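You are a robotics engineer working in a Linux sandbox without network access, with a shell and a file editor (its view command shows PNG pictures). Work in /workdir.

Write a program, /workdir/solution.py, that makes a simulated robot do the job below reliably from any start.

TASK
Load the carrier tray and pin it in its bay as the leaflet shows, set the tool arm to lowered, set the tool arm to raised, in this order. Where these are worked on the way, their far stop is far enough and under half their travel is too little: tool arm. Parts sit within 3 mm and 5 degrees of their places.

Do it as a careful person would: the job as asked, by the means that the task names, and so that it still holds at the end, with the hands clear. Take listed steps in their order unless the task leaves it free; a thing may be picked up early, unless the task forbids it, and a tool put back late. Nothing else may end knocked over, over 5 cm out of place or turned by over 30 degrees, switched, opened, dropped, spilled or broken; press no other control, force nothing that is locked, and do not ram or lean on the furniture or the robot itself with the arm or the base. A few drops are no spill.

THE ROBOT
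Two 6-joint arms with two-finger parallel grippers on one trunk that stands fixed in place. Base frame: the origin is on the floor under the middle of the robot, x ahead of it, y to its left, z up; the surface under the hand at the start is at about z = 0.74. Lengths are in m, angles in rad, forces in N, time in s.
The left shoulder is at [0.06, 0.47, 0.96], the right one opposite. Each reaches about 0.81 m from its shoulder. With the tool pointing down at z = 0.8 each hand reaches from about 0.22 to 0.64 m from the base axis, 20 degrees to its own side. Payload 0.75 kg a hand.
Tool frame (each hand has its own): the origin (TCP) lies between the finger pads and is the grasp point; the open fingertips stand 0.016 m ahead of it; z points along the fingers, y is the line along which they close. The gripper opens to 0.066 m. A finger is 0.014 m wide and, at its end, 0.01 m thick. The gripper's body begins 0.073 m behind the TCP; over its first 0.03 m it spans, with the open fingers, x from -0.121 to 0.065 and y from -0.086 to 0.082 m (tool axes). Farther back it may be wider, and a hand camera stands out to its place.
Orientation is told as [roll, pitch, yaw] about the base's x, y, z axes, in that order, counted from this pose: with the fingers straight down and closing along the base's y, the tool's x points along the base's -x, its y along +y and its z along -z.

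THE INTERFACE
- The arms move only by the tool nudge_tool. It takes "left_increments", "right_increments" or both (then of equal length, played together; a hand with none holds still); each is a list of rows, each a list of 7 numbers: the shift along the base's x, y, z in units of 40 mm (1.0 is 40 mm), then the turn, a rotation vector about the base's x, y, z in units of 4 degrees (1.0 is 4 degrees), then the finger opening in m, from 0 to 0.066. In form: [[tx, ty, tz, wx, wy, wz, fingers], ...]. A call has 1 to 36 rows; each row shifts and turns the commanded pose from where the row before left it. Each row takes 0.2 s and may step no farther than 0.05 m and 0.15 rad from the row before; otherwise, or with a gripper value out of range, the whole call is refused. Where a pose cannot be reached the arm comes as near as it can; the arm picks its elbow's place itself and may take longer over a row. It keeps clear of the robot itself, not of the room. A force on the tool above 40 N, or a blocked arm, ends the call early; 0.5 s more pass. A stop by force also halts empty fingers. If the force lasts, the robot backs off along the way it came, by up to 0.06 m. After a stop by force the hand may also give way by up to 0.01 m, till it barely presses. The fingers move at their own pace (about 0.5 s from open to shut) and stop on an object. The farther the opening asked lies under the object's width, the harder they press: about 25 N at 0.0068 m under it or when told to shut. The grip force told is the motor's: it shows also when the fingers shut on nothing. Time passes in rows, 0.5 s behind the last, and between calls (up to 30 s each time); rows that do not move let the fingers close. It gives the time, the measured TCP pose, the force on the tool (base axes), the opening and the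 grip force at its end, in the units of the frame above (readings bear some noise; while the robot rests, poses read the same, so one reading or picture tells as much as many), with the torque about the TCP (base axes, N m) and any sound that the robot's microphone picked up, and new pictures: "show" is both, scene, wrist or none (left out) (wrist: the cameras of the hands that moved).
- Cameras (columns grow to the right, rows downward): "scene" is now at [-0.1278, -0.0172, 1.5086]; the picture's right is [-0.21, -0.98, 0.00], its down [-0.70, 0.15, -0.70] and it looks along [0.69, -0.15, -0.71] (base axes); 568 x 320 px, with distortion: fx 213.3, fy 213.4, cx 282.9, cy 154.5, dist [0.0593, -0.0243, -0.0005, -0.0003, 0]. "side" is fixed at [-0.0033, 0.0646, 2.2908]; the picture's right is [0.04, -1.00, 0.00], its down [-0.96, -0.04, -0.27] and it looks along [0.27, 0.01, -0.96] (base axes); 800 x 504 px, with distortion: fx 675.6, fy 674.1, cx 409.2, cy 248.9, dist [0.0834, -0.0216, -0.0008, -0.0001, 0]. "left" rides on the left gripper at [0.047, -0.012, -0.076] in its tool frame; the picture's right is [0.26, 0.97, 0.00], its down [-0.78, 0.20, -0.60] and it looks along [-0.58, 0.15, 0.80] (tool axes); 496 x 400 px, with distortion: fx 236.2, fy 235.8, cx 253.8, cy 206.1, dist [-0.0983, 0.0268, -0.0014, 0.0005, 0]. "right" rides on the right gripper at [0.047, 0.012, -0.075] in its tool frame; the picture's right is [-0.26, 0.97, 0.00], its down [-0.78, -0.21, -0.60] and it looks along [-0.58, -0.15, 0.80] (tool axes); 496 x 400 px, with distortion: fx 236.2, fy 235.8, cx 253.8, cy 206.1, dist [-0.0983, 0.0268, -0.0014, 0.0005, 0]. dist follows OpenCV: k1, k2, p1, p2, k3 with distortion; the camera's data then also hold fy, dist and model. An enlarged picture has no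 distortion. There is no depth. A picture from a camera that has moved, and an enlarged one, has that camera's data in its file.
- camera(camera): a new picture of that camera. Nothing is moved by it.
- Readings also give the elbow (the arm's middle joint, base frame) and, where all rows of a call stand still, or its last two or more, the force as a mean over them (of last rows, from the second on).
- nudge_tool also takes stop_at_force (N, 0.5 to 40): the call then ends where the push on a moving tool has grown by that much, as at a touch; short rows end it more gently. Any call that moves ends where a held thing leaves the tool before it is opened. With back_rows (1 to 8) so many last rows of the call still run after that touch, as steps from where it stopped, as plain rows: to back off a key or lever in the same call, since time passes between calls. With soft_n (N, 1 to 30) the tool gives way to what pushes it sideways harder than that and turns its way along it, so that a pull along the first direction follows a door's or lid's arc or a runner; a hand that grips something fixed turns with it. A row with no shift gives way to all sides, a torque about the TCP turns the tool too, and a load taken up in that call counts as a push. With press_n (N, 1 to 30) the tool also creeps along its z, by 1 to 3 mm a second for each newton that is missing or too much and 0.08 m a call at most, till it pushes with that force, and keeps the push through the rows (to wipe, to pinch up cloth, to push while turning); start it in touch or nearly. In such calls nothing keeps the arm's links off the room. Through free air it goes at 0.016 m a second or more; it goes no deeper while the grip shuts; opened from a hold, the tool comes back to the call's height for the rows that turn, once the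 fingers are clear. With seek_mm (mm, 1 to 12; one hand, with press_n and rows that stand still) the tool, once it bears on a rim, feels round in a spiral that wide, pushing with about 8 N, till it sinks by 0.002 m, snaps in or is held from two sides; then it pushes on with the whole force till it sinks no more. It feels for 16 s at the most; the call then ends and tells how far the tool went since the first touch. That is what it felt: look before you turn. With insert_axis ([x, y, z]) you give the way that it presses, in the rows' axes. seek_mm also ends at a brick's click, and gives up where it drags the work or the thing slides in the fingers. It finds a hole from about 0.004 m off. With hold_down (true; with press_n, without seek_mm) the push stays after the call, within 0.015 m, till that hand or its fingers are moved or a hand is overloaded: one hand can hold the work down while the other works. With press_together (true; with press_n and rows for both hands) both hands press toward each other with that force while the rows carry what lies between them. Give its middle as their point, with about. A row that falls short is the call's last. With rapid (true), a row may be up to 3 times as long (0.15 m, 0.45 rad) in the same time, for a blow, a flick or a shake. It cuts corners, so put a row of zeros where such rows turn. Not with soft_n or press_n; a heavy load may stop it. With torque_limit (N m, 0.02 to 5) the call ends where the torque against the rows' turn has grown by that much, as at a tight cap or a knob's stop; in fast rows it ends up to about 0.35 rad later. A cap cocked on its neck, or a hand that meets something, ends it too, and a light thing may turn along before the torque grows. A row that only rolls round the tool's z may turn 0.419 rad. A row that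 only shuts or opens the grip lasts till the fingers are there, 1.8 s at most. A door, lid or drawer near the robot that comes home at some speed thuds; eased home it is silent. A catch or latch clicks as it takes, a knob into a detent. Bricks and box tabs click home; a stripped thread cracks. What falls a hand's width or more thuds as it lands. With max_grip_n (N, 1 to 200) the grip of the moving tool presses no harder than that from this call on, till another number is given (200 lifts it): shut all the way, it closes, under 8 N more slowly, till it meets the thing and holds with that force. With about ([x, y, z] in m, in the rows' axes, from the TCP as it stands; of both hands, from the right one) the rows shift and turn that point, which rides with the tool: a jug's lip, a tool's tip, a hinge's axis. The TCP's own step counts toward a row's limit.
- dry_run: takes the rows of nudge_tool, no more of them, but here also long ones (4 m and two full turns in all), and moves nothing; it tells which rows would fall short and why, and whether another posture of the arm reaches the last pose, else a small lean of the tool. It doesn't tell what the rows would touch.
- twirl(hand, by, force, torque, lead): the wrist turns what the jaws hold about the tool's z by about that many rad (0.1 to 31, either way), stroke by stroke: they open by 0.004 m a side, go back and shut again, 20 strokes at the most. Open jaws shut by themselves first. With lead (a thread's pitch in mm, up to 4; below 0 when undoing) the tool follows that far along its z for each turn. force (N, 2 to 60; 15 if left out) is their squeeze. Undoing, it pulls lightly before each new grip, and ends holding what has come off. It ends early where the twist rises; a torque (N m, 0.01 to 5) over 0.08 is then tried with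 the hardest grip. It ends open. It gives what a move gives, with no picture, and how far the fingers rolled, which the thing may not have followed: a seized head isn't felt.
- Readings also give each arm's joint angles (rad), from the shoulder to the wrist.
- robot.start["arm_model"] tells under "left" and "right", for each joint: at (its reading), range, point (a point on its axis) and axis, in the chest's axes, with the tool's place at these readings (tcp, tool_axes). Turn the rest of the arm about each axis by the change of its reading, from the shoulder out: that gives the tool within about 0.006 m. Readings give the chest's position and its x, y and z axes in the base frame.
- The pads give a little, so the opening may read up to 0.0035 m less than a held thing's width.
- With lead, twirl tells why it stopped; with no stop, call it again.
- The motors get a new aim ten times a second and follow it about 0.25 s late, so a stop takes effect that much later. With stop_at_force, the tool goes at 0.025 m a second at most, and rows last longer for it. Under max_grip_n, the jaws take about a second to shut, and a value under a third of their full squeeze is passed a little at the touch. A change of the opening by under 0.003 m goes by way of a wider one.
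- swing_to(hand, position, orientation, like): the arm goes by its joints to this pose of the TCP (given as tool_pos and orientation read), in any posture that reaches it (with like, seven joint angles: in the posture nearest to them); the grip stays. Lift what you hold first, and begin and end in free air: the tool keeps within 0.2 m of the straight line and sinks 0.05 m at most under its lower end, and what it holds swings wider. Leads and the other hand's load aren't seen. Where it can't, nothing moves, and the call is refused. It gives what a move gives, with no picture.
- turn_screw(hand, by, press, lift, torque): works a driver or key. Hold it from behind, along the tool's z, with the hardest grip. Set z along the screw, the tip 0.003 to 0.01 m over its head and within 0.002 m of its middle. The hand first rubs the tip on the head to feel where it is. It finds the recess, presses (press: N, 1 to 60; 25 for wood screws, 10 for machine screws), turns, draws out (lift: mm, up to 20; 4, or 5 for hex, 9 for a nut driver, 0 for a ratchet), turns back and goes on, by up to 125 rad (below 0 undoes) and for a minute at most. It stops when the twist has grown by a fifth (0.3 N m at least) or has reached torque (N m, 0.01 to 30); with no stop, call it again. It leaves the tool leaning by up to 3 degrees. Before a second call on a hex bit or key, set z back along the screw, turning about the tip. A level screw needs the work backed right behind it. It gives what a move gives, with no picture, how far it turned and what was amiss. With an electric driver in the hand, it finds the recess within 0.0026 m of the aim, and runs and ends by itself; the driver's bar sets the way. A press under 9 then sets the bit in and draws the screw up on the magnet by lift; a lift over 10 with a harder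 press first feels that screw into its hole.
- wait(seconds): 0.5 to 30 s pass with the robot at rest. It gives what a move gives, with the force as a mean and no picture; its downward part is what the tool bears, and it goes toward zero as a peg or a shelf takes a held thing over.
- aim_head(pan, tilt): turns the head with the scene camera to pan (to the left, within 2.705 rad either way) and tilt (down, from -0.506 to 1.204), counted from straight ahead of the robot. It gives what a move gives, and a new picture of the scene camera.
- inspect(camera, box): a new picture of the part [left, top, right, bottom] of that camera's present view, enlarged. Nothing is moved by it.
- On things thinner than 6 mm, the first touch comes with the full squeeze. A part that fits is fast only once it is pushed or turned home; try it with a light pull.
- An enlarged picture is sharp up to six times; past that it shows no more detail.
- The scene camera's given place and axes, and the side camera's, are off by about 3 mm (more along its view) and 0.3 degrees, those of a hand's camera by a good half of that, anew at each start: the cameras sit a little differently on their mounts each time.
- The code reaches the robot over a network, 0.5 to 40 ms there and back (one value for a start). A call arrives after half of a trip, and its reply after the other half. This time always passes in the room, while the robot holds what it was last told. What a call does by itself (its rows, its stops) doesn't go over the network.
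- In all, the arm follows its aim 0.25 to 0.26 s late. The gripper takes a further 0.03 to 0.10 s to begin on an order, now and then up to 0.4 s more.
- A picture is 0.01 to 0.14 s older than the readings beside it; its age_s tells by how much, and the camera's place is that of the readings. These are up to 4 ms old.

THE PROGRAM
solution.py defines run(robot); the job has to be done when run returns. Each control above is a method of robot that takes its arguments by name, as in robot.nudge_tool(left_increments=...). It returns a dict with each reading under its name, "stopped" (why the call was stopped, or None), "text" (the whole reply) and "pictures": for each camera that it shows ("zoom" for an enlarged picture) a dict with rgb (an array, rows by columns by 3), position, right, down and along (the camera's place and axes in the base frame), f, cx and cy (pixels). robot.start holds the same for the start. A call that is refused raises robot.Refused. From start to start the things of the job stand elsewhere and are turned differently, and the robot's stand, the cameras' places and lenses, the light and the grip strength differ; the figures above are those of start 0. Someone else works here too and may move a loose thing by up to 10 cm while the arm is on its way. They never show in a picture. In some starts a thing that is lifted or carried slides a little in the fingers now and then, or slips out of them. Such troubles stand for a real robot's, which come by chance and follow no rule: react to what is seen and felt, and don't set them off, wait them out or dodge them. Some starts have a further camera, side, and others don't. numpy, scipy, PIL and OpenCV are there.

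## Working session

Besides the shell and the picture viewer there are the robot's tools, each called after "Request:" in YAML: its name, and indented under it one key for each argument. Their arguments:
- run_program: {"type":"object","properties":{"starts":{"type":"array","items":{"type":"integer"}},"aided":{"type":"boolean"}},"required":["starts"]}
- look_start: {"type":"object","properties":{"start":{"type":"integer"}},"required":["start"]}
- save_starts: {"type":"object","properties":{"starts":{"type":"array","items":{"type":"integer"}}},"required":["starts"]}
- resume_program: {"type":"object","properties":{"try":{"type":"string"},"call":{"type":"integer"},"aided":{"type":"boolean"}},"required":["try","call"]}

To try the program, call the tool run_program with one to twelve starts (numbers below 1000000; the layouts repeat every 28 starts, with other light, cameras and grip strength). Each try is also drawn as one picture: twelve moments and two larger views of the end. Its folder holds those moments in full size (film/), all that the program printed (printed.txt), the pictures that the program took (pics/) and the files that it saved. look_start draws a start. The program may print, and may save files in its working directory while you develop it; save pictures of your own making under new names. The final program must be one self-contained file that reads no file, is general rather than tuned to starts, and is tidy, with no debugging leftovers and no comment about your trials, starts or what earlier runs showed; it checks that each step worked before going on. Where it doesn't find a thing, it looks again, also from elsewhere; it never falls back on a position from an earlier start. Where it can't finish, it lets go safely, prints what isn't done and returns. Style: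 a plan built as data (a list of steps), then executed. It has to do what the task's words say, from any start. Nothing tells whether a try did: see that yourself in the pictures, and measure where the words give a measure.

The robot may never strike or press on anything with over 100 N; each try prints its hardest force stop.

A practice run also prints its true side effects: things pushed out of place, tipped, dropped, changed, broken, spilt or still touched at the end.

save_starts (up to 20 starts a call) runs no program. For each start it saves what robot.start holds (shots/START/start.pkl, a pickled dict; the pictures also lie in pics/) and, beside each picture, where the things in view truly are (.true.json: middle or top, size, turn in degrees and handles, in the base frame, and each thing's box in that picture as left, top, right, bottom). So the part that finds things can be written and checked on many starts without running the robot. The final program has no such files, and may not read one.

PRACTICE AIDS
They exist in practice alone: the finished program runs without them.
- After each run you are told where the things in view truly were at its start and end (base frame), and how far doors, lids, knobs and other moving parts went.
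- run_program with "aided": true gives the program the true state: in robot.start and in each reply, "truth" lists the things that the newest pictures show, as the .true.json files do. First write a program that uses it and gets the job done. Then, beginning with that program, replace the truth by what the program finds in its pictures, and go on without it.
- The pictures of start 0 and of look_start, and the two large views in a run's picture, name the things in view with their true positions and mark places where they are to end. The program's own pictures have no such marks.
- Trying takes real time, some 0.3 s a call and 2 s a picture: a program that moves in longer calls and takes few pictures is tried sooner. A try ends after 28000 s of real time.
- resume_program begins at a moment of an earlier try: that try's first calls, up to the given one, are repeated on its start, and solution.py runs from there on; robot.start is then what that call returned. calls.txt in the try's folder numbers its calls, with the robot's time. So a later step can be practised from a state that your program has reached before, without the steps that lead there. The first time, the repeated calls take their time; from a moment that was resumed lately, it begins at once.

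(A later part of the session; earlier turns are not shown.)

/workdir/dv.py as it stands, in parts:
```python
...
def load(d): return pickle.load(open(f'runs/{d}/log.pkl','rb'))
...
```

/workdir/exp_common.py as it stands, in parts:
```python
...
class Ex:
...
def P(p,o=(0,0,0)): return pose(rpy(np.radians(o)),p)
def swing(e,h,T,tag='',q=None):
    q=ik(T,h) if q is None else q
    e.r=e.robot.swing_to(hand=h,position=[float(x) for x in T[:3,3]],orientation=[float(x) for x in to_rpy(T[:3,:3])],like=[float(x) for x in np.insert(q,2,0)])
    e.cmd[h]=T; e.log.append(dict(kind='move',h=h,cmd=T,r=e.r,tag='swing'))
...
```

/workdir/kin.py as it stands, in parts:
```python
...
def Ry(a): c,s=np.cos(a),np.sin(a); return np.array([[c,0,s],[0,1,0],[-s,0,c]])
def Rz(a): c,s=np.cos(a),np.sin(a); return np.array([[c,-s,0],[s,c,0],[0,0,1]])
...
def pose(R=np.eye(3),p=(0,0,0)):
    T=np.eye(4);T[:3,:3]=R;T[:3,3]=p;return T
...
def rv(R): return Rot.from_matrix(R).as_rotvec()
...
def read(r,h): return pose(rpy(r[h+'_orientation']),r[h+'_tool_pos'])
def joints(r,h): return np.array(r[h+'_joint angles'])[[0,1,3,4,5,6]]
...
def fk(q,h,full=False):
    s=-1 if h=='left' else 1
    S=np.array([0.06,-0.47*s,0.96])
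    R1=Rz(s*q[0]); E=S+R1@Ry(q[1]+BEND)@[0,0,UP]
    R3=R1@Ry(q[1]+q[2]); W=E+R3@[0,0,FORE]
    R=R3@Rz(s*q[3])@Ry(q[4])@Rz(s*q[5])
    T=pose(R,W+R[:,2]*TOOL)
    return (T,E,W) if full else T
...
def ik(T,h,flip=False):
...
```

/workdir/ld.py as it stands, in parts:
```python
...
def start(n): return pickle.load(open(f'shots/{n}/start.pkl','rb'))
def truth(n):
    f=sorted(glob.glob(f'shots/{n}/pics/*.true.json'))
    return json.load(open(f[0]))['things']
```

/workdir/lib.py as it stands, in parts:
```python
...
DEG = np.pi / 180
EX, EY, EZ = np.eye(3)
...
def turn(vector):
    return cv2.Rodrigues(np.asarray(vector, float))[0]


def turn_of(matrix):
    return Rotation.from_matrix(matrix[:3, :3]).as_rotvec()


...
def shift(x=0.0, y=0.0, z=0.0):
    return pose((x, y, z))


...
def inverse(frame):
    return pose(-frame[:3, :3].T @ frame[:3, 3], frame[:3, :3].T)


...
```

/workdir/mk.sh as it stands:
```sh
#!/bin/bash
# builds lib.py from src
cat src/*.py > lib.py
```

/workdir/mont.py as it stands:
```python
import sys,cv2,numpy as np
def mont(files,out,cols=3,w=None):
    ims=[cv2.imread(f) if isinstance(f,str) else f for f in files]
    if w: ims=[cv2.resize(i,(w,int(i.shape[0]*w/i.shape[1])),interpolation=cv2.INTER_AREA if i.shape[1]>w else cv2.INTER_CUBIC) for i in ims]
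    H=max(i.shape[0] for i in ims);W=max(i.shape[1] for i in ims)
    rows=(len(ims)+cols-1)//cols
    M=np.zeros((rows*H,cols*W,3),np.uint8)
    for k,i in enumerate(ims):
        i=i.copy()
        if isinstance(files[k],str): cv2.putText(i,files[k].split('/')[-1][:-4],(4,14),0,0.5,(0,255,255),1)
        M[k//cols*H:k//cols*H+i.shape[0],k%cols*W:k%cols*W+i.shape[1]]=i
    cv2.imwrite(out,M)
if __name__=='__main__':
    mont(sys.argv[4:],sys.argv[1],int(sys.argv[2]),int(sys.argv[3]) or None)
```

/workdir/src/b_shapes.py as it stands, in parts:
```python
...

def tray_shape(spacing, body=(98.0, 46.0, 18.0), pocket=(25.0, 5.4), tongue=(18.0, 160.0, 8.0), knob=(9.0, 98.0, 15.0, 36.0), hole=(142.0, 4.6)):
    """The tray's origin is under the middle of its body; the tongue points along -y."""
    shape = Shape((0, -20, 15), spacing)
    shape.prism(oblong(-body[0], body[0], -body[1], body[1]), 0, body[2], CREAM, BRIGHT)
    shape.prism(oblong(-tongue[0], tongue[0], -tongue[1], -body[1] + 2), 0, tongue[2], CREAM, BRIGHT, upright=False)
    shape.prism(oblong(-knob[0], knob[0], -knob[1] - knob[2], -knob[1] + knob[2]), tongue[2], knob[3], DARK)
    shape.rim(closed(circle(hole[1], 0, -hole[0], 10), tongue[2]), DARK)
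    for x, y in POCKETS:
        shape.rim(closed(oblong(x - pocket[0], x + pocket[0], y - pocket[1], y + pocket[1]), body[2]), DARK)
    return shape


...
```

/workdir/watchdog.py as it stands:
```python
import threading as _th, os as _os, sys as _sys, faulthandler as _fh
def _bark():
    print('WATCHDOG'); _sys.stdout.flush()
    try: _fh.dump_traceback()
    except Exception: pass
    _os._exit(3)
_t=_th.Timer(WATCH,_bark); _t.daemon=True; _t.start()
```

View /workdir/pics/m.png

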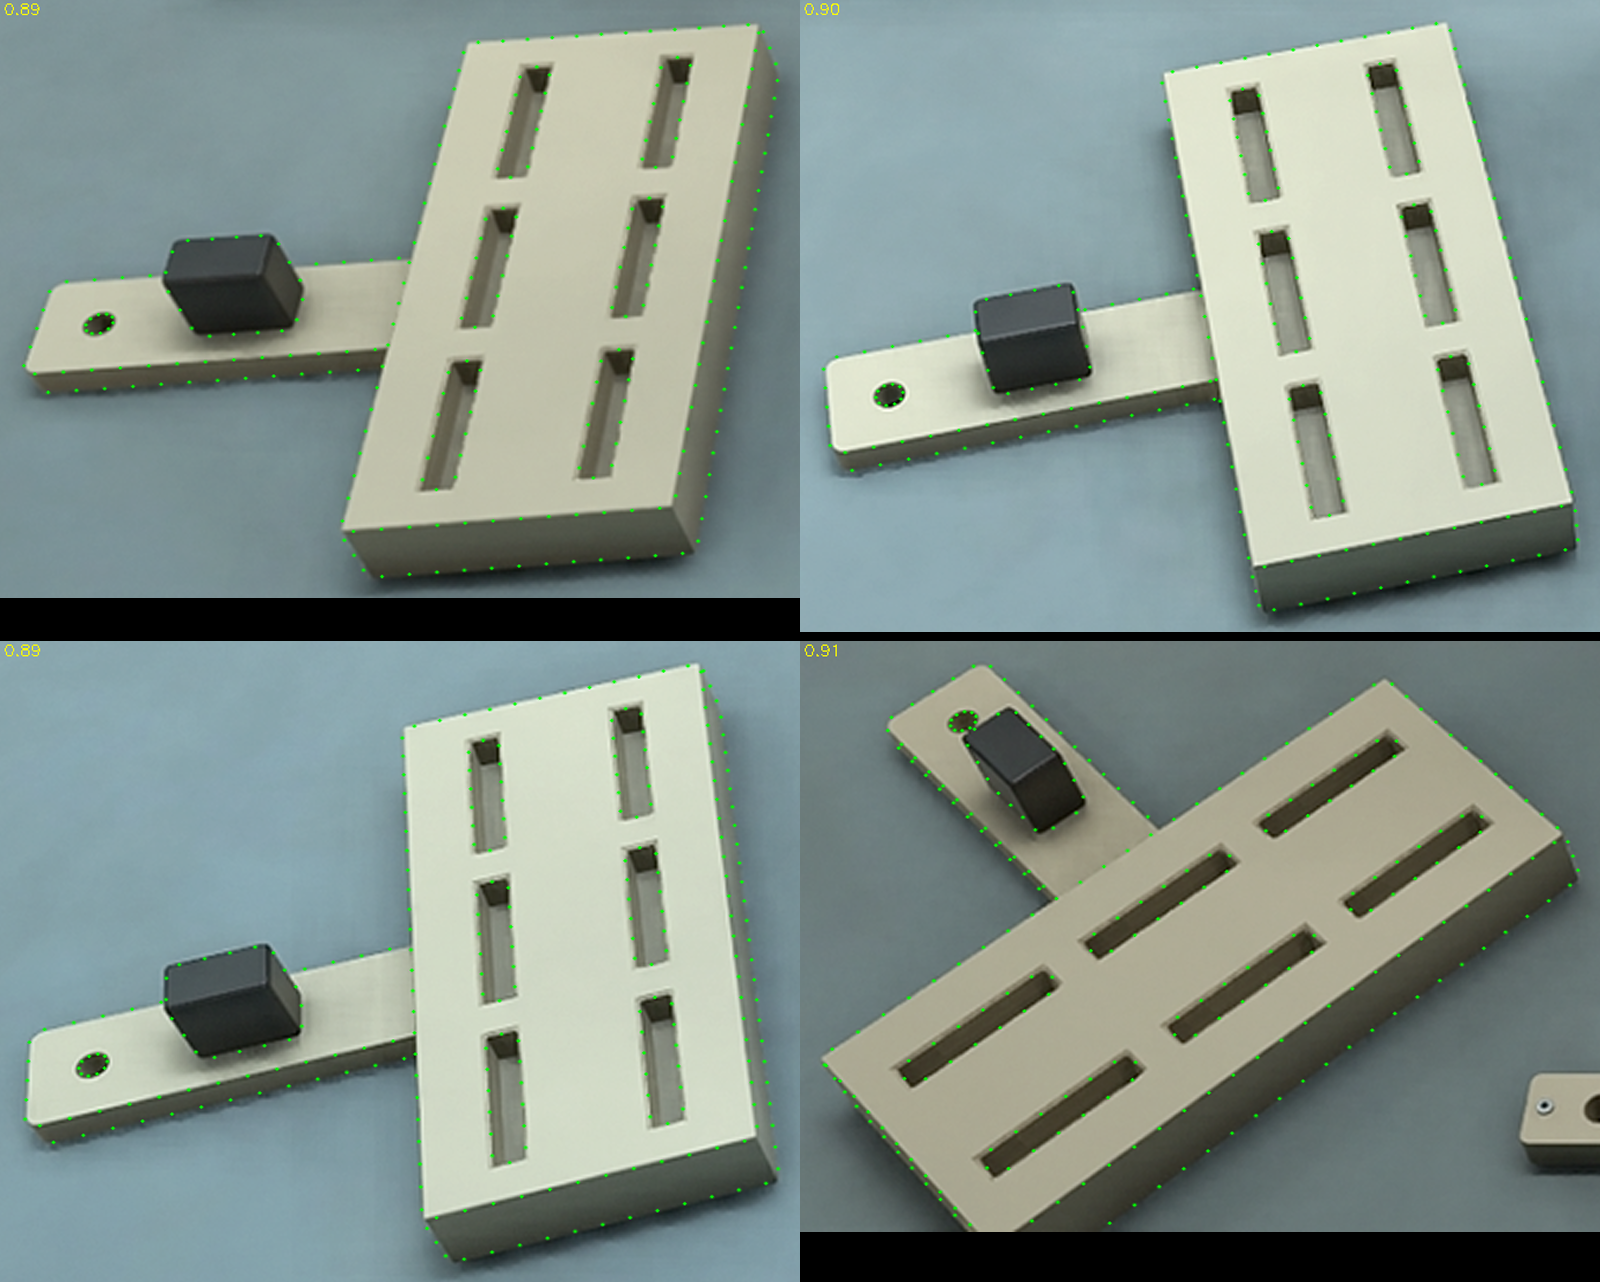

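```bash
cd /workdir; sed -i 's/body=(98.0, 46.0, 18.0), pocket=(25.0, 5.4), tongue=(18.0, 160.0, 8.0), knob=(9.0, 98.0, 15.0, 36.0), hole=(142.0, 4.6)/body=(98.0, 46.3, 22.0), pocket=(24.1, 4.6), tongue=(18.3, 160.3, 8.8), knob=(8.4, 97.2, 14.3, 34.4), hole=(142.0, 4.3)/' src/b_shapes.py; ./mk.sh
cat > t6.py <<'E'
from dv import *
import kin
D=pickle.load(open('trayviews.pkl','rb'))
def axes(q,h):
    s=-1 if h=='left' else 1
    T,E,W=kin.fk(q,h,True); S=np.array([0.06,-0.47*s,0.96]); R1=kin.Rz(s*q[0]); R3=R1@kin.Ry(q[1]+q[2]); R4=R3@kin.Rz(s*q[3])
    A=np.array([s*EZ,R1[:,1],R1[:,1],s*R3[:,2],R4[:,1],s*T[:3,2]]); P=np.array([S,S,E,W,W,W])
    return T,A,P,(S,E,W)
def grav(q,h):
    T,A,P,(S,E,W)=axes(q,h)
    ms=[(0.8,S+.7*(E-S),1),(0.32,E+.5*(W-E),2),(0.41,E+.78*(W-E),3),(0.12,W+.045*T[:3,2],4),(0.5,W+T[:3,2]*.105-T[:3,0]*.02,5)]
    return np.array([sum(m*np.cross(c-P[j],[0,0,-9.81])@A[j] for m,c,k in ms if k>=j) for j in range(6)])
for run in('008_start6','008_start16'):
    L=load(run); rows=[]
    for C,F,r,i,tray,sc in D:
        if r!=run: continue
        e=L[i]; mv=L[i-1]; Tr=kin.read(e['r'],'left'); q=kin.joints(e['r'],'left'); q=kin.ik(Tr,'left')
        Tt=tray@inverse(F)@Tr
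        rows.append((q,Tr,F,inverse(Tr)@C,mv['dq'],mv['qc'],tray))
        if run=='008_start6': print(q,'|',(Tt[:3,3]-Tr[:3,3])*1000,turn_of(Tt@inverse(Tr))/DEG,'tau',grav(q,'left'))
    def res(x,use):
        off,comp,bl,bd=x[:6],x[6:12],x[12:18],x[18:24]; cam=x[24:30]; tr=x[30:33]; base=x[33:39]; out=[]
        for q,Tr,F,M,dq,qc,tray in rows:
            g=grav(q,'left')
            qt=q+off*use[0]+comp*g*use[1]+bl*np.tanh(g/.02)*use[2]+bd*np.sign(dq)*use[3]
            Tt=kin.fk(qt,'left'); S=shift(.06,.47,.96)
            Tt=S@pose(base[:3]*use[4],turn(base[3:]*use[4]))@inverse(S)@Tt
            Ct=Tt@M@pose(cam[:3],turn(cam[3:])); X=inverse(Tr@M)@F
            tt=tray@pose([tr[0],tr[1],0],turn(EZ*tr[2]))
            E=inverse(tt)@Ct@X
            out+=list(E[:3,3]/.001)+list(turn_of(E)/.005)
        pri=x/np.r_[[.03]*6,[.02,.02,.02,.1,.1,.3],[.02]*12,[.002]*3,[.004]*3,.0004,.0004,.006,[.004]*3,[.01]*3]
        return np.r_[out,pri]
    for use in([1,0,0,0,0],[1,1,0,0,0],[1,0,1,0,0],[1,1,1,0,0],[1,1,1,1,0],[1,1,1,1,1]):
        s=least_squares(res,np.zeros(39),args=(use,)); R=s.fun[:-39].reshape(-1,6); x=s.x*1000
        print(run,use,'rms mm',R[:,:3].std(0),'deg',R[:,3:].std(0)*.005/DEG)
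        print('   off',x[:6],'comp',x[6:12],'bl',x[12:18],'dir',x[18:24],'cam',x[24:30],'tr',x[30:33],'base',x[33:])
E
timeout 500 python t6.py
```

```text
[0.16 0.57 1.39 0.02 1.39 1.96] | [ 0.41 -2.73 -2.31] [ 1.52 -2.89  1.94] tau [ 0.    6.82  2.84  0.07 -0.16 -0.02]
[ 0.34  0.38  1.76 -0.21  1.13 -1.42] | [ 2.6  -4.85 -1.99] [-0.16 -2.8   1.47] tau [ 0.    5.76  2.66  0.01 -0.06  0.01]
[ 0.34 -0.25  2.43 -0.3   0.62 -0.96] | [ 1.16 -6.27  2.4 ] [-1.46 -2.23  0.96] tau [ 0.    2.57  2.89  0.01  0.23 -0.04]
[ 0.08  0.21  1.72  0.04  1.26 -2.14] | [ 0.91 -1.8  -3.05] [ 0.84 -2.66  2.28] tau [ 0.    5.21  2.96 -0.1  -0.08  0.  ]
[ 0.06  0.28  1.73  0.08  1.31 -2.2 ] | [ 1.13 -1.21 -3.99] [ 1.25 -2.44  2.18] tau [ 0.    5.41  2.79 -0.11 -0.15  0.01]
[-0.23 -0.06  2.4   0.73  0.65 -2.59] | [-2.55  2.88 -3.54] [ 1.2  -0.67  2.53] tau [ 0.    3.22  2.42 -0.22 -0.07 -0.04]
[-0.34  0.23  1.92  0.54  1.2  -2.19] | [-2.82  1.99 -6.59] [ 1.98 -0.6   2.73] tau [ 0.    4.98  2.59 -0.29 -0.19 -0.  ]
[ 0.14  0.4   1.62  0.03  1.3  -1.88] | [ 1.68 -2.85 -3.27] [ 1.23 -2.49  2.23] tau [ 0.    6.    2.8  -0.1  -0.12  0.01]
[ 0.1   0.17  1.88  0.02  1.03 -2.38] | [ 2.84 -3.74 -0.76] [ 1.05 -2.03  1.98] tau [ 0.    4.89  2.83 -0.07 -0.04 -0.01]
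[ 0.12  0.1   1.87  0.08  1.06 -2.34] | [ 1.55 -2.64 -1.84] [ 0.78 -2.37  2.18] tau [ 0.    4.63  2.98 -0.1  -0.01 -0.01]
[0.01 0.7  1.22 0.22 1.54 1.9 ] | [ 0.09 -1.05 -4.49] [ 2.43 -1.9   2.34] tau [ 0.    7.31  2.83 -0.03 -0.21 -0.04]
[ 0.38  0.13  2.2  -0.4   0.64 -0.92] | [ 0.86 -7.68  0.58] [-1.7  -2.24  0.87] tau [ 0.    4.33  2.49  0.03  0.12 -0.03]
[0.03 0.44 1.7  0.27 1.08 1.13] | [ 0.   -1.21 -2.82] [ 2.06 -2.    2.34] tau [ 0.    6.12  2.73 -0.03 -0.01  0.  ]
[ 0.33  0.02  2.14 -0.12  0.78  0.14] | [ 2.42 -6.43  0.27] [-0.1  -2.24  1.81] tau [ 0.    4.15  2.9   0.04  0.2  -0.01]
[ 0.33  0.06  2.18 -0.08  0.81  0.1 ] | [ 2.65 -6.24  0.2 ] [ 0.13 -2.59  1.8 ] tau [ 0.    4.14  2.71  0.03  0.15 -0.  ]
[-0.16  0.13  1.93  0.38  1.    2.6 ] | [-0.8   1.64 -3.41] [ 1.06 -1.22  2.54] tau [ 0.    4.68  2.83 -0.13 -0.05 -0.02]
[0.16 0.57 1.3  0.05 1.47 1.85] | [-0.12 -3.43 -2.44] [ 1.63 -2.89  2.16] tau [ 0.    6.93  2.96  0.06 -0.14 -0.02]
[ 0.45 -0.22  2.38 -0.4   0.71 -0.56] | [ 0.91 -8.49  1.89] [-1.57 -2.21  0.96] tau [ 0.    2.8   2.91  0.06  0.2  -0.04]
[-0.08  0.25  1.91  0.41  0.92  1.81] | [ 0.53 -0.67 -2.49] [ 2.09 -0.86  2.4 ] tau [ 0.    5.17  2.69 -0.08 -0.01 -0.01]
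[-0.07  0.31  1.88  0.45  0.96  1.87] | [ 0.48  0.23 -2.6 ] [ 2.08 -0.88  2.45] tau [ 0.    5.39  2.62 -0.1  -0.06 -0.02]
[ 0.33  0.19  1.72 -0.04  1.28  0.31] | [ 4.22 -4.56 -3.1 ] [ 0.8  -2.33  2.37] tau [ 0.    5.29  3.12  0.05  0.06 -0.  ]
[-0.13 -0.26  2.44  0.43  0.64 -2.26] | [-0.15  2.08 -2.25] [ 0.2 -1.8  2.4] tau [ 0.    2.44  2.81 -0.19  0.09 -0.04]
[ 0.29  0.03  2.08 -0.21  0.76  2.61] | [ 0.81 -6.48  0.05] [-0.34 -2.32  1.46] tau [0.   4.16 2.86 0.12 0.07 0.03]
[ 0.37  0.75  1.19 -0.26  1.69 -1.92] | [ 0.71 -4.14 -4.74] [ 0.83 -3.9   1.33] tau [ 0.    7.37  2.71  0.05 -0.29  0.05]
[ 0.36  0.8   1.16 -0.31  1.73 -1.88] | [ 0.91 -4.14 -5.29] [ 0.95 -3.79  1.  ] tau [ 0.    7.49  2.66  0.08 -0.32  0.06]
[ 0.24  0.27  1.98 -0.06  0.84 -1.13] | [ 2.27 -4.11 -0.36] [ 0.13 -2.44  1.68] tau [ 0.    5.14  2.59 -0.05  0.07 -0.01]
[0.07 0.12 2.05 0.3  0.82 0.11] | [ 1.69 -1.75 -0.89] [ 1.41 -1.5   2.51] tau [ 0.    4.64  2.85 -0.07  0.16  0.02]
008_start6 [1, 0, 0, 0, 0] rms mm [0.91 0.46 0.77] deg [0.31 0.27 0.17]
   off [ 13.96  -8.29  18.43 -22.11 -49.77  46.19] comp [-0. -0. -0. -0. -0.  0.] bl [-0. -0. -0. -0.  0.  0.] dir [-0. -0.  0.  0. -0.  0.] cam [-0.02 -0.    0.43 -2.17  1.55  0.28] tr [ -1.32   0.57 -12.66] base [0. 0. 0. 0. 0. 0.]
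008_start6 [1, 1, 0, 0, 0] rms mm [0.82 0.42 0.52] deg [0.34 0.26 0.12]
   off [ 14.11 -22.43  12.77 -21.86 -48.08  47.93] comp [-0.    1.77  3.04 17.19 14.57 29.18] bl [-0.  0.  0. -0. -0.  0.] dir [-0.  0.  0.  0.  0. -0.] cam [-0.19 -0.48  1.37 -2.77  0.87 -0.24] tr [ -0.71   0.25 -11.59] base [0. 0. 0. 0. 0. 0.]
008_start6 [1, 0, 1, 0, 0] rms mm [0.85 0.43 0.84] deg [0.31 0.25 0.11]
   off [ 14.03  -6.65  12.32 -22.03 -47.85  47.29] comp [-0. -0. -0.  0. -0. -0.] bl [-0.   -2.95  5.48  1.93  1.06  1.13] dir [ 0.  0.  0. -0. -0. -0.] cam [-0.05 -0.3   1.01 -2.83  1.65  0.34] tr [ -1.27   0.55 -12.06] base [0. 0. 0. 0. 0. 0.]
008_start6 [1, 1, 1, 0, 0] rms mm [0.74 0.5  0.53] deg [0.32 0.26 0.11]
   off [ 14.45 -15.56  10.12 -22.53 -48.12  48.67] comp [-0.    1.74  2.49 -3.08  5.77 28.74] bl [ 0.   -6.91  4.5   2.51  1.51  0.37] dir [-0.  0. -0.  0.  0.  0.] cam [-0.16 -0.5   1.36 -2.77  1.02 -0.15] tr [ -0.67   0.23 -11.33] base [0. 0. 0. 0. 0. 0.]
008_start6 [1, 1, 1, 1, 0] rms mm [0.76 0.48 0.51] deg [0.32 0.25 0.1 ]
   off [ 14.54 -15.87  11.64 -22.53 -48.08  48.7 ] comp [ 0.    1.84  1.73 -0.7   5.76 50.74] bl [-0.   -7.05  5.17  1.89  1.48 -0.34] dir [ 0.24 -0.63 -0.65 -0.31 -0.59 -1.13] cam [-0.19 -0.53  1.31 -2.81  1.05 -0.13] tr [ -0.65   0.22 -11.39] base [0. 0. 0. 0. 0. 0.]
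008_start6 [1, 1, 1, 1, 1] rms mm [0.43 0.22 0.58] deg [0.27 0.22 0.08]
   off [  5.71   4.91   0.37 -20.07 -43.48  47.2 ] comp [  0.    -0.64  -0.35 -10.94   6.11   8.22] bl [0.   2.18 0.16 1.63 0.37 0.58] dir [-0.34 -0.48 -0.88 -0.29 -0.59 -0.7 ] cam [ 0.04 -0.97  1.05 -3.66  1.23 -0.14] tr [-0.07 -0.   -3.46] base [-6.89 -2.71  0.56  4.43 -1.06 -0.63]
008_start16 [1, 0, 0, 0, 0] rms mm [1.05 0.91 1.7 ] deg [0.45 0.3  0.15]
   off [-30.39   7.42 -15.71  53.82  59.09 -46.64] comp [ 0.  0. -0.  0.  0.  0.] bl [-0.  0. -0. -0. -0. -0.] dir [ 0. -0.  0. -0. -0.  0.] cam [ 0.81  0.28  6.9   3.05 -1.    0.02] tr [ 2.63  1.38 14.92] base [0. 0. 0. 0. 0. 0.]
008_start16 [1, 1, 0, 0, 0] rms mm [0.93 0.65 0.99] deg [0.49 0.32 0.12]
   off [-29.95  27.8  -14.9   53.82  61.57 -44.03] comp [-0.   -3.47 -3.27 -2.36 -0.29 99.83] bl [ 0. -0.  0. -0. -0.  0.] dir [ 0.  0.  0. -0. -0. -0.] cam [0.64 0.06 7.36 2.46 1.65 2.01] tr [ 1.23  0.77 15.15] base [0. 0. 0. 0. 0. 0.]
008_start16 [1, 0, 1, 0, 0] rms mm [0.98 0.87 1.62] deg [0.43 0.28 0.16]
   off [-29.72   4.25 -11.75  53.49  61.62 -42.8 ] comp [-0. -0.  0. -0. -0.  0.] bl [ 0.    1.89 -5.22  0.96  2.77  3.25] dir [-0. -0.  0.  0. -0.  0.] cam [ 0.76  0.08  7.59  2.57 -0.58  0.23] tr [ 2.45  1.32 16.32] base [0. 0. 0. 0. 0. 0.]
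008_start16 [1, 1, 1, 0, 0] rms mm [0.97 0.67 0.96] deg [0.48 0.32 0.13]
   off [-29.65  19.23 -10.44  53.35  61.61 -43.73] comp [ -0.    -3.45  -3.2  -10.62  -8.8  140.09] bl [-0.    8.55 -4.64  1.15  1.49 -1.63] dir [ 0.  0. -0.  0.  0. -0.] cam [0.64 0.09 7.34 2.48 1.59 1.96] tr [ 1.22  0.77 15.27] base [0. 0. 0. 0. 0. 0.]
008_start16 [1, 1, 1, 1, 0] rms mm [0.84 0.65 0.96] deg [0.43 0.29 0.15]
   off [-29.07  18.03 -14.51  52.95  60.24 -43.84] comp [ -0.    -2.79  -1.13 -22.57 -11.76  58.7 ] bl [ 0.    8.01 -6.45  1.99  1.08  1.9 ] dir [-1.76 -2.19 -0.38 -1.63 -0.84  0.09] cam [0.64 0.12 6.88 2.44 1.67 2.02] tr [ 1.12  0.71 14.5 ] base [0. 0. 0. 0. 0. 0.]
008_start16 [1, 1, 1, 1, 1] rms mm [0.56 0.4  0.74] deg [0.37 0.23 0.12]
   off [-14.49  -8.63   4.45  54.96  54.44 -44.32] comp [ 0.    0.55 -0.38 -4.28  0.01 -7.03] bl [-0.   -3.83  1.98  1.82  0.79  2.14] dir [-0.75 -2.22 -0.66 -1.25 -0.65 -1.16] cam [ 0.83  1.94  5.34  2.48 -0.01  0.73] tr [0.06 0.09 3.65] base [10.5   2.01 -1.44  1.66  2.09  1.61]
```

```bash
cd /workdir
cat > t7.py <<'E'
exec(open('t6.py').read().split("for run in")[0])
for run in('008_start6','008_start16'):
    L=load(run); M=[e for e in L if e['kind']=='move' and 'qc' in e]
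    Q=np.array([kin.joints(e['r'],'left') for e in M]); st=2*np.pi/4096
    ph=np.exp(2j*np.pi*Q/st).mean(0); print('grid',abs(ph),np.angle(ph)/2/np.pi)
    Qi=np.array([kin.ik(kin.read(e['r'],'left'),'left') for e in M]); print('ik-q',(Qi-Q).std(0)*1000)
    lag=np.array([e['qc'] for e in M])-Q; dq=np.array([e['dq'] for e in M]); G=np.array([grav(q,'left') for q in Q])
    for j in range(6):
        ok=abs(dq[:,j])>.015; s=np.sign(dq[ok,j]); g=G[ok,j]
        A=np.c_[np.ones(ok.sum()),g,s,s*abs(g)]; x=np.linalg.lstsq(A,lag[ok,j]*1000,rcond=None)[0]; print(run,j,x,(A@x-lag[ok,j]*1000).std())
        if j in(1,2): print(np.c_[g,dq[ok,j],lag[ok,j]*1000][np.argsort(s*100+g)].T)
import ld
print(sorted({t['foot_top_z'][0] for n in range(40) for t in ld.truth(n) if 'foot_top_z' in t}))
E
timeout 100 python t7.py; cat ld.py
```

```text
grid [0.13 0.26 0.09 0.2  0.07 0.14] [-0.18  0.42 -0.19 -0.04 -0.02 -0.21]
ik-q [0.78 0.88 0.95 1.18 1.3  1.39]
008_start6 0 [1.04 0.   2.08 0.  ] 3.6664468052385515
008_start6 1 [-7.16 -2.49  6.17  2.14] 4.504922793422648
[[  1.98   2.44   2.57   2.79   3.22   4.15   4.33   4.63   4.64   4.88   5.14   5.3    5.76   4.15   4.16   4.68   4.98   5.17   5.2    5.38   5.41   6.     6.12   6.83   6.93   7.32   7.37   7.49]
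 [ -0.53  -0.44  -0.62  -0.8   -0.35  -0.44  -0.6   -0.06  -0.14  -0.26  -0.58  -0.15  -0.24   0.06   0.32   0.08   0.32   0.48   0.49   0.06   0.06   0.16   0.34   1.02   0.43   0.63   0.72   0.06]
 [-23.59 -20.2  -33.87 -21.89 -29.33 -27.38 -36.08 -31.47 -30.56 -46.47 -33.25 -36.06 -43.09  -1.38  -0.12  -1.18  -1.46  -5.22   1.59  -1.22 -11.41  -7.71  -5.48   1.04  -6.09  -8.54  -2.81   4.19]]
008_start6 2 [-17.83   3.23  38.74  -9.85] 5.391524939913395
[[  2.59   2.62   2.66   2.69   2.71   2.73   2.8    2.83   2.83   2.83   2.86   2.96   2.96   2.98   3.12   3.24   2.42   2.49   2.59   2.66   2.7    2.79   2.81   2.83   2.85   2.89   2.9    2.91]
 [ -0.5   -0.04  -0.04  -0.49  -0.88  -0.52  -0.3   -0.65  -0.27  -0.44  -0.38  -0.62  -0.75  -0.04  -0.16  -0.25   0.67   1.     0.86   0.41   0.04   0.04   0.74   0.29   0.07   0.67   0.45   1.1 ]
 [-21.88 -21.49 -28.83 -16.49 -21.83 -14.63 -11.48 -15.16 -21.32 -26.01 -23.43 -15.47 -28.83 -17.41 -21.24  -5.68   4.4    5.06   3.26   6.31  -1.99   6.17  -5.09  13.59  -1.9    7.38  -3.99   0.43]]
008_start6 3 [ -0.65  -8.5    3.76 -14.62] 3.010703122879211
008_start6 4 [ 2.49 -6.17  4.44  3.48] 3.981782905345499
008_start6 5 [   3.45 -105.17    5.2    -1.77] 6.1699567028201345
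grid [0.02 0.13 0.16 0.09 0.23 0.19] [-0.04 -0.07  0.1  -0.08 -0.43 -0.31]
ik-q [0.77 0.76 0.71 1.52 1.35 1.61]
008_start16 0 [-2.11  0.    5.29  0.  ] 4.990141967121841
008_start16 1 [-2.28 -3.6  13.14  1.18] 3.4396661219073446
[[  0.75   0.97   1.53   2.     2.11   2.84   3.18   3.45   3.45   3.51   3.74   4.38   4.65   4.87   5.85   3.99   4.18   4.67   4.94   5.16   5.76   5.8    5.82   6.13   6.15   6.64]
 [ -0.06  -0.57  -0.65  -0.61  -0.4   -0.45  -0.06  -0.06  -0.49  -0.5   -0.37  -0.12  -0.36  -0.19  -0.06   0.46   0.06   0.27   0.35   0.31   0.82   0.46   0.18   0.18   0.73   1.16]
 [-24.45 -17.45 -14.25 -25.59 -28.61 -31.49 -30.33 -27.97 -30.24 -35.33 -33.97 -40.89 -37.56 -38.17 -41.13   6.    -2.    -6.53  -0.23  -2.96   0.13   1.87  -1.56  -4.1   -8.17  -6.58]]
008_start16 2 [ 9.54 -5.66  6.22  1.1 ] 4.534500975852108
[[  2.3    2.59   2.62   2.64   2.73   2.8    2.83   2.86   2.87   2.91   2.93   2.99   3.06   3.25   2.39   2.41   2.41   2.42   2.43   2.49   2.49   2.52   2.72   2.73   2.77   2.97   3.01   3.07]
 [ -0.18  -0.41  -0.1   -0.11  -0.06  -0.57  -1.33  -0.6   -0.62  -0.61  -0.04  -1.19  -0.03  -0.3    0.77   0.75   0.97   0.74   0.04   0.16   0.04   0.3    0.04   0.47   0.5    0.59   0.75   0.04]
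 [-10.82 -16.52  -8.9  -22.48 -18.05 -23.38 -13.55  -7.59 -12.64 -22.29 -16.38 -11.28  -9.34 -26.68   8.97   5.14   7.79   6.35   0.97   5.76   1.14   3.71  -1.29   0.21   4.93  -1.05   3.95   5.95]]
008_start16 3 [  0.95 -16.12   3.75  -3.99] 2.5102350961879285
008_start16 4 [  2.65 -10.68   3.74   8.57] 5.11013614821204
008_start16 5 [ -1.05 -61.34   5.24   9.34] 6.164423046292893
[0.731, 0.736, 0.74, 0.748, 0.75]
import pickle,json,glob
import numpy as np
def start(n): return pickle.load(open(f'shots/{n}/start.pkl','rb'))
def truth(n):
    f=sorted(glob.glob(f'shots/{n}/pics/*.true.json'))
    return json.load(open(f[0]))['things']
```

```bash
cd /workdir; cat > t7.py <<'E'
exec(open('t6.py').read().split("for run in")[0])
for run in('008_start6','008_start16'):
    L=load(run); M=[e for e in L if e['kind']=='move' and 'qc' in e]
    Q=np.array([kin.ik(kin.read(e['r'],'left'),'left') for e in M]); st=2*np.pi/4096
    ph=np.exp(2j*np.pi*Q/st).mean(0); print('grid',abs(ph),np.angle(ph)/2/np.pi)
    print(np.array([kin.joints(e['r'],'right') for e in M[:6]])*1000); print(np.array([e['r']['right_tool_pos'] for e in M[:6]])*1000)
import ld
E=np.array([[kin.fk(kin.joints(ld.start(n),h),h)[:3,3]-ld.start(n)[h+'_tool_pos'] for h in('left','right')] for n in range(40)])*1000
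print(abs(E).max(0))
print([ (n,t['name'],t['foot_top_z']) for n in range(28) for t in ld.truth(n) if 'foot_top_z' in t and t['foot_top_z'][0] not in(.74,.75)])
print(M[3]['r']['text'])
E
timeout 100 python t7.py
```

```text
grid [0.15 0.06 0.1  0.23 0.24 0.05] [-0.28  0.04 -0.    0.26  0.01  0.21]
[[-752. -424. 1805.   -2. 1777. -749.]
 [-752. -426. 1806.   -2. 1777. -750.]
 [-752. -426. 1806.   -2. 1778. -750.]
 [-752. -426. 1806.   -2. 1778. -750.]
 [-752. -428. 1806.   -2. 1778. -750.]
 [-752. -428. 1806.   -2. 1778. -750.]]
[[ 222.2 -622.  1115. ]
 [ 221.7 -621.6 1115. ]
 [ 221.7 -621.6 1114.9]
 [ 221.5 -621.4 1115. ]
 [ 221.5 -621.4 1115. ]
 [ 221.4 -621.3 1115.1]]
grid [0.02 0.21 0.13 0.15 0.18 0.09] [-0.49  0.36 -0.1   0.12  0.49 -0.32]
[[-750. -422. 1801.   -2. 1780. -750.]
 [-752. -422. 1803.   -2. 1782. -752.]
 [-752. -424. 1803.   -2. 1782. -752.]
 [-752. -424. 1803.   -2. 1782. -752.]
 [-752. -424. 1803.   -2. 1782. -752.]
 [-752. -424. 1803.   -2. 1782. -752.]]
[[ 222.2 -622.  1115.1]
 [ 221.8 -621.8 1115.1]
 [ 221.7 -621.7 1115.2]
 [ 221.6 -621.6 1115.2]
 [ 221.6 -621.6 1115.3]
 [ 221.5 -621.5 1115.3]]
[[0.67 0.5  0.73]
 [0.47 0.56 0.87]]
[(2, 'sample coil', [0.731, 0.763]), (7, 'sample coil', [0.736, 0.759]), (8, 'index pin', [0.748, 0.772]), (9, 'index pin', [0.736, 0.764]), (10, 'sample coil', [0.736, 0.759])]
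time_s: 22.6
left_tool_pos: [0.3781, 0.3952, 0.9411]
left_orientation: [-0.014, -0.043, -2.213]
left_wrist_force: [-7.7, 1.9, -1.4]
left_wrist_torque: [0.0, -0.16, 0.03]
left_finger_gap: 0.0659
left_grip_force: 0.1
left_joint angles: [0.209, -0.007, 0.0, 1.988, 0.037, 1.19, -2.019]
left_elbow: [0.1173, 0.4589, 1.259]
right_tool_pos: [0.2216, -0.6216, 1.1152]
right_orientation: [0.012, 0.014, -0.002]
right_wrist_force: [1.9, -2.2, 0.2]
right_wrist_torque: [0.0, -0.06, 0.0]
right_finger_gap: 0.0659
right_grip_force: 0.0
right_joint angles: [-0.752, -0.424, 0.0, 1.803, -0.002, 1.782, -0.752]
right_elbow: [0.0101, -0.4264, 1.2588]
left joints allow a turn about the tool's z of: [1.047, -5.061]
chest position: [0.0, 0.0, 0.9598]
chest axes: [[1.0, 0.0, 0.0], [0.0, 1.0, 0.0], [0.0, 0.0, 1.0]]
head pan, tilt: [0.0, 0.901]
```

```bash
cd /workdir; cat > e5.py <<'E'
def run(robot):
    e=Ex(robot); rng=np.random.default_rng(1)
    swing(e,'right',P([0.22,-0.62,1.12]))
    swing(e,'left',P([0.42,0.3,0.95],(0,0,-30)))
    q=ik(e.cmd['left'],'left'); out=[]
    def go(dq,tail=0,tag='',n=1):
        nonlocal q
        rows=[]
        for k in range(n):
            q=q+dq/n; a=e.cmd['left']; b=fk(q,'left'); e.cmd['left']=b
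            rows.append([float(x) for x in list((b[:3,3]-a[:3,3])/.04)+list(np.degrees(rv(b[:3,:3]@a[:3,:3].T))/4)]+[.066])
        r=robot.nudge_tool(left_increments=rows+[[0]*6+[.066]]*tail); rec(r,tag)
    def rec(r,tag):
        m=ik(read(r,'left'),'left'); out.append((tag,r['time_s'],q.copy(),m))
        print(tag,r['time_s'],'q',np.round((m-q0)*1000,1),'lag',np.round((q-m)*1000,1))
    q0=q.copy(); one=np.array([1,1,-1,1,1,1.])
    go(one*.05,tag='big')
    for w in(.5,1,3,10): rec(robot.wait(seconds=w),'wait')
    for k in range(14): go(one*.003,tag='up')
    for k in range(20): go(-one*.003,tag='dn')
    for w in(1,3): rec(robot.wait(seconds=w),'wait')
    for k in range(6): go(-one*.02,tail=2,tag='dn20',n=2)
    for k in range(8): go(one*.02,tail=2,tag='up20',n=4)
    for k in range(4): go(one*.05,tail=2,tag='up50',n=2)
    pickle.dump(out,open('log.pkl','wb'))
E
(echo "WATCH=300"; cat watchdog.py kin.py exp_common.py e5.py) > solution.py; python -m py_compile solution.py
```

```text
(no output)
```

Request:
run_program:
  starts: [6,16]
  aided: true

```text
start 6: the program ran to its end; ended at 79 s after 61 calls; force stops 0; side effects: none; picture: runs/009_start6/film.png
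truly, at the start (base frame, m): carrier tray middle [0.446, 0.445, 0.758], turned -162.0 degrees; sample coil middle [0.39, -0.098, 0.773], turned 11.0 degrees; sample coil middle [0.387, 0.091, 0.783], turned -127.0 degrees; sample coil middle [0.413, 0.022, 0.783], turned 4.0 degrees; sample coil middle [0.544, 0.081, 0.783], turned 164.0 degrees; sample coil middle [0.675, -0.159, 0.773], turned 153.0 degrees; sample coil middle [0.29, -0.185, 0.773], turned -102.0 degrees; index pin middle [0.484, 0.225, 0.76], turned -12.0 degrees; tool arm middle [0.555, 0.029, 0.981], slid to 0.0 (shut 0.0, open 0.08); fourth feeler middle [0.533, 0.091, 0.913], slid to -0.0 (shut 0.0, open 0.007); sixth feeler middle [0.533, -0.031, 0.913], slid to -0.0 (shut 0.0, open 0.007); fifth feeler middle [0.533, 0.03, 0.913], slid to -0.0 (shut 0.0, open 0.007)
truly, at the end (base frame, m): carrier tray middle [0.446, 0.445, 0.758], turned -162.0 degrees; sample coil middle [0.39, -0.098, 0.773], turned 11.0 degrees; sample coil middle [0.387, 0.091, 0.783], turned -127.0 degrees; sample coil middle [0.413, 0.022, 0.783], turned 4.0 degrees; sample coil middle [0.544, 0.081, 0.783], turned 164.0 degrees; sample coil middle [0.675, -0.159, 0.773], turned 153.0 degrees; sample coil middle [0.29, -0.185, 0.773], turned -102.0 degrees; index pin middle [0.484, 0.225, 0.76], turned -12.0 degrees; tool arm middle [0.555, 0.029, 0.981], slid to 0.0 (shut 0.0, open 0.08); fourth feeler middle [0.533, 0.091, 0.913], slid to -0.0 (shut 0.0, open 0.007); fifth feeler middle [0.533, 0.03, 0.913], slid to -0.0 (shut 0.0, open 0.007)
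truly, parts that move: tool arm slides from 0 (shut) to 80 (open) mm: 0 at the start, 0 to 0 on the way, 0 at the end; fourth feeler slides from 0 (shut) to 7 (open) mm: -0 at the start, -0 to -0 on the way, -0 at the end; sixth feeler slides from 0 (shut) to 7 (open) mm: -0 at the start, -0 to -0 on the way, -0 at the end; fifth feeler slides from 0 (shut) to 7 (open) mm: -0 at the start, -0 to -0 on the way, -0 at the end
 6.4  -2.1  -7.   -7.1]
dn 42.3 q [ 54.   88.4 -54.3  47.3  53.9  54.2] lag [ -4.  -38.4   4.3   2.7  -3.9  -4.2]
dn 43.1 q [ 49.1  87.1 -52.7  46.9  52.9  49.4] lag [ -2.1 -40.1   5.7   0.1  -5.9  -2.4]
dn 43.8 q [ 42.1  87.6 -54.2  46.2  54.2  42.6] lag [  1.9 -43.6  10.2  -2.2 -10.2   1.4]
dn 44.6 q [ 41.6  80.2 -44.3  39.2  42.5  41.5] lag [ -0.6 -39.2   3.3   1.8  -1.5  -0.5]
dn 45.3 q [ 39.8  75.4 -41.3  39.2  42.2  40.7] lag [ -1.8 -37.4   3.3  -1.2  -4.2  -2.7]
dn 46.1 q [ 34.5  75.2 -41.6  38.9  43.   37.5] lag [  0.5 -40.2   6.6  -3.9  -8.   -2.5]
dn 46.8 q [ 32.7  68.5 -35.5  31.5  34.5  32.5] lag [ -0.7 -36.5   3.5   0.5  -2.5  -0.5]
wait 48.4 q [ 32.   67.6 -34.3  31.5  34.1  31.8] lag [  0.  -35.6   2.3   0.5  -2.1   0.2]
wait 51.9 q [ 31.8  66.2 -31.9  31.5  33.1  31.5] lag [  0.2 -34.2  -0.1   0.5  -1.1   0.5]
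dn20 53.2 q [  6.8  49.4 -14.5  20.2  17.7   4.5] lag [  5.2 -37.4   2.5  -8.2  -5.7   7.5]
dn20 54.6 q [-6.8 28.8  4.1 -7.2 -3.4 -9.8] lag [ -1.2 -36.8   3.9  -0.8  -4.6   1.8]
dn20 55.9 q [-24.5   4.1  29.5 -26.6 -26.3 -25.9] lag [ -3.5 -32.1  -1.5  -1.4  -1.7  -2.1]
dn20 57.3 q [-43.8 -11.9  43.4 -43.8 -41.2 -47.8] lag [ -4.2 -36.1   4.6  -4.2  -6.8  -0.2]
dn20 58.6 q [-67.2 -36.2  66.9 -65.  -62.1 -71.6] lag [ -0.8 -31.8   1.1  -3.   -5.9   3.6]
dn20 60.0 q [-86.3 -54.3  84.7 -84.2 -84.1 -89.9] lag [ -1.7 -33.7   3.3  -3.8  -3.9   1.9]
up20 61.7 q [-72.  -54.6  82.5 -71.3 -71.9 -76.4] lag [  4.  -13.4 -14.5   3.3   3.9   8.4]
up20 63.5 q [-50.1 -45.8  60.4 -53.2 -46.2 -53.5] lag [  2.1  -2.2 -12.4   5.2  -1.8   5.5]
up20 65.2 q [-31.1 -26.4  46.5 -33.5 -34.1 -34.9] lag [  3.1  -1.6 -18.5   5.5   6.1   6.9]
up20 67.0 q [-11.2  -7.5  26.  -11.3 -12.5 -13.9] lag [  3.2  -0.5 -18.    3.3   4.5   5.9]
up20 68.7 q [ 5.9 11.5  5.9 10.8  5.5  3.2] lag [  6.1   0.5 -17.9   1.2   6.5   8.8]
up20 70.5 q [ 30.2  34.8 -16.3  24.8  28.8  26.8] lag [  1.8  -2.8 -15.7   7.2   3.2   5.2]
up20 72.2 q [ 47.9  51.5 -32.6  45.1  43.5  44.2] lag [  4.1   0.5 -19.4   6.9   8.5   7.8]
up20 74.0 q [ 67.9  74.2 -54.7  68.2  69.   66.5] lag [  4.1  -2.2 -17.3   3.8   3.    5.5]
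up50 75.3 q [117.4 122.1 -98.2 118.4 114.2 114.4] lag [  4.6  -0.1 -23.8   3.6   7.8   7.6]
up50 76.6 q [ 167.4  174.4 -155.6  165.8  170.9  164.3] lag [  4.6  -2.4 -16.4   6.2   1.1   7.7]
up50 78.0 q [ 213.8  220.9 -195.2  217.5  212.1  210.7] lag [  8.2   1.1 -26.8   4.5   9.9  11.3]
up50 79.3 q [ 266.   276.8 -247.6  264.3  261.3  263.3] lag [  6.   -4.8 -24.4   7.7  10.7   8.7]

start 16: the program ran to its end; ended at 78 s after 61 calls; force stops 0; side effects: none; picture: runs/009_start16/film.png
truly, at the start (base frame, m): carrier tray middle [0.429, 0.396, 0.758], turned 137.0 degrees; sample coil middle [0.485, 0.018, 0.783], turned 81.0 degrees; sample coil middle [0.539, -0.001, 0.783], turned 112.0 degrees; sample coil middle [0.475, -0.401, 0.773], turned -109.0 degrees; sample coil middle [0.307, -0.139, 0.773], turned 132.0 degrees; sample coil middle [0.385, -0.33, 0.773], turned 12.0 degrees; sample coil middle [0.543, -0.183, 0.773], turned -67.0 degrees; index pin middle [0.305, 0.194, 0.76], turned 39.0 degrees; tool arm middle [0.555, 0.029, 0.981], slid to 0.0 (shut 0.0, open 0.08); fourth feeler middle [0.533, 0.092, 0.913], slid to -0.0 (shut 0.0, open 0.007); fifth feeler middle [0.533, 0.031, 0.913], slid to -0.0 (shut 0.0, open 0.007)
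truly, at the end (base frame, m): carrier tray middle [0.429, 0.396, 0.758], turned 137.0 degrees; sample coil middle [0.485, 0.018, 0.783], turned 81.0 degrees; sample coil middle [0.539, -0.001, 0.783], turned 112.0 degrees; sample coil middle [0.475, -0.401, 0.773], turned -109.0 degrees; sample coil middle [0.307, -0.139, 0.773], turned 132.0 degrees; sample coil middle [0.385, -0.33, 0.773], turned 12.0 degrees; sample coil middle [0.543, -0.183, 0.773], turned -67.0 degrees; index pin middle [0.305, 0.194, 0.76], turned 39.0 degrees; tool arm middle [0.555, 0.029, 0.981], slid to 0.0 (shut 0.0, open 0.08); fourth feeler middle [0.533, 0.092, 0.913], slid to -0.0 (shut 0.0, open 0.007); fifth feeler middle [0.533, 0.031, 0.913], slid to -0.0 (shut 0.0, open 0.007); leaflet middle [0.695, 0.398, 0.873], turned -93.0 degrees
truly, parts that move: tool arm slides from 0 (shut) to 80 (open) mm: 0 at the start, 0 to 0 on the way, 0 at the end; fourth feeler slides from 0 (shut) to 7 (open) mm: -0 at the start, -0 to -0 on the way, -0 at the end; fifth feeler slides from 0 (shut) to 7 (open) mm: -0 at the start, -0 to -0 on the way, -0 at the end
 3.8  -0.3  -3.   -9.5]
dn 41.5 q [ 53.2  90.2 -52.9  54.9  53.8  56.3] lag [ -3.2 -40.2   2.9  -4.9  -3.8  -6.3]
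dn 42.2 q [ 47.6  89.4 -51.5  53.6  51.9  42. ] lag [ -0.6 -42.4   4.5  -6.6  -4.9   5. ]
dn 43.0 q [ 48.   84.9 -44.8  41.1  45.3  42.5] lag [ -4.  -40.9   0.8   2.9  -1.3   1.5]
dn 43.7 q [ 46.8  83.1 -42.5  41.1  42.9  41.2] lag [ -5.8 -42.1   1.5  -0.1  -1.9  -0.2]
dn 44.4 q [ 41.6  83.2 -43.4  40.9  43.8  39.1] lag [ -3.6 -45.2   5.4  -2.9  -5.8  -1.1]
dn 45.1 q [ 38.3  72.3 -34.1  36.   33.3  36.8] lag [ -3.3 -37.3  -0.9  -1.    1.7  -1.8]
dn 45.9 q [ 33.3  72.  -33.5  35.7  31.1  31.8] lag [ -1.3 -40.    1.5  -3.7   0.9   0.2]
wait 47.4 q [ 33.1  71.2 -32.3  35.7  30.7  31.6] lag [ -1.1 -39.2   0.3  -3.7   1.3   0.4]
wait 50.9 q [ 32.2  69.7 -30.7  35.8  30.6  32.6] lag [ -0.2 -37.7  -1.3  -3.8   1.4  -0.6]
dn20 52.2 q [ 15.   50.  -13.4  15.5  13.5  12. ] lag [ -3.  -38.    1.4  -3.5  -1.5   0. ]
dn20 53.6 q [ -4.1  32.2   6.8 -10.5  -6.7  -4.1] lag [ -3.9 -40.2   1.2   2.5  -1.3  -3.9]
dn20 54.9 q [-22.7   9.2  32.6 -26.9 -32.6 -25.8] lag [ -5.3 -37.2  -4.6  -1.1   4.6  -2.2]
dn20 56.2 q [-47.2 -10.8  51.4 -42.4 -45.9 -44.6] lag [ -0.8 -37.2  -3.4  -5.6  -2.1  -3.4]
dn20 57.5 q [-67.1 -29.5  64.3 -61.  -65.2 -65.7] lag [ -0.9 -38.5   3.7  -7.   -2.8  -2.3]
dn20 58.9 q [-88.  -55.2  90.1 -82.6 -87.  -87. ] lag [ -0.  -32.8  -2.1  -5.4  -1.   -1. ]
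up20 60.6 q [-73.9 -54.9  82.4 -68.2 -71.6 -70.5] lag [  5.9 -13.1 -14.4   0.2   3.6   2.5]
up20 62.3 q [-52.5 -47.9  63.4 -47.7 -48.3 -52.8] lag [  4.5  -0.1 -15.4  -0.3   0.3   4.8]
up20 64.1 q [-31.9 -25.3  40.6 -25.7 -32.3 -31.5] lag [  3.9  -2.7 -12.6  -2.3   4.3   3.5]
up20 65.8 q [-13.5  -3.6  24.5 -10.3 -13.8 -10.5] lag [  5.5  -4.4 -16.5   2.3   5.8   2.5]
up20 67.5 q [ 6.6 10.9  9.5  7.6  3.2  3.8] lag [  5.4   1.1 -21.5   4.4   8.8   8.2]
up20 69.2 q [25.1 31.6 -8.9 31.3 19.  21.4] lag [  6.9   0.4 -23.1   0.7  13.   10.6]
up20 71.0 q [ 48.7  55.6 -39.4  45.2  50.1  48.2] lag [  3.3  -3.6 -12.6   6.8   1.9   3.8]
up20 72.7 q [ 68.6  76.2 -58.8  68.6  69.9  70.2] lag [  3.4  -4.2 -13.2   3.4   2.1   1.8]
up50 74.0 q [ 120.1  125.7 -110.   115.1  118.6  123.3] lag [  1.9  -3.7 -12.    6.9   3.4  -1.3]
up50 75.4 q [ 167.1  179.9 -163.2  168.3  167.8  163.2] lag [ 4.9 -7.9 -8.8  3.7  4.2  8.8]
up50 76.7 q [ 218.9  227.9 -207.8  217.3  216.2  219.6] lag [  3.1  -5.9 -14.2   4.7   5.8   2.4]
up50 78.0 q [ 266.9  269.9 -250.3  267.9  265.6  266.6] lag [  5.1   2.1 -21.7   4.1   6.4   5.4]
```

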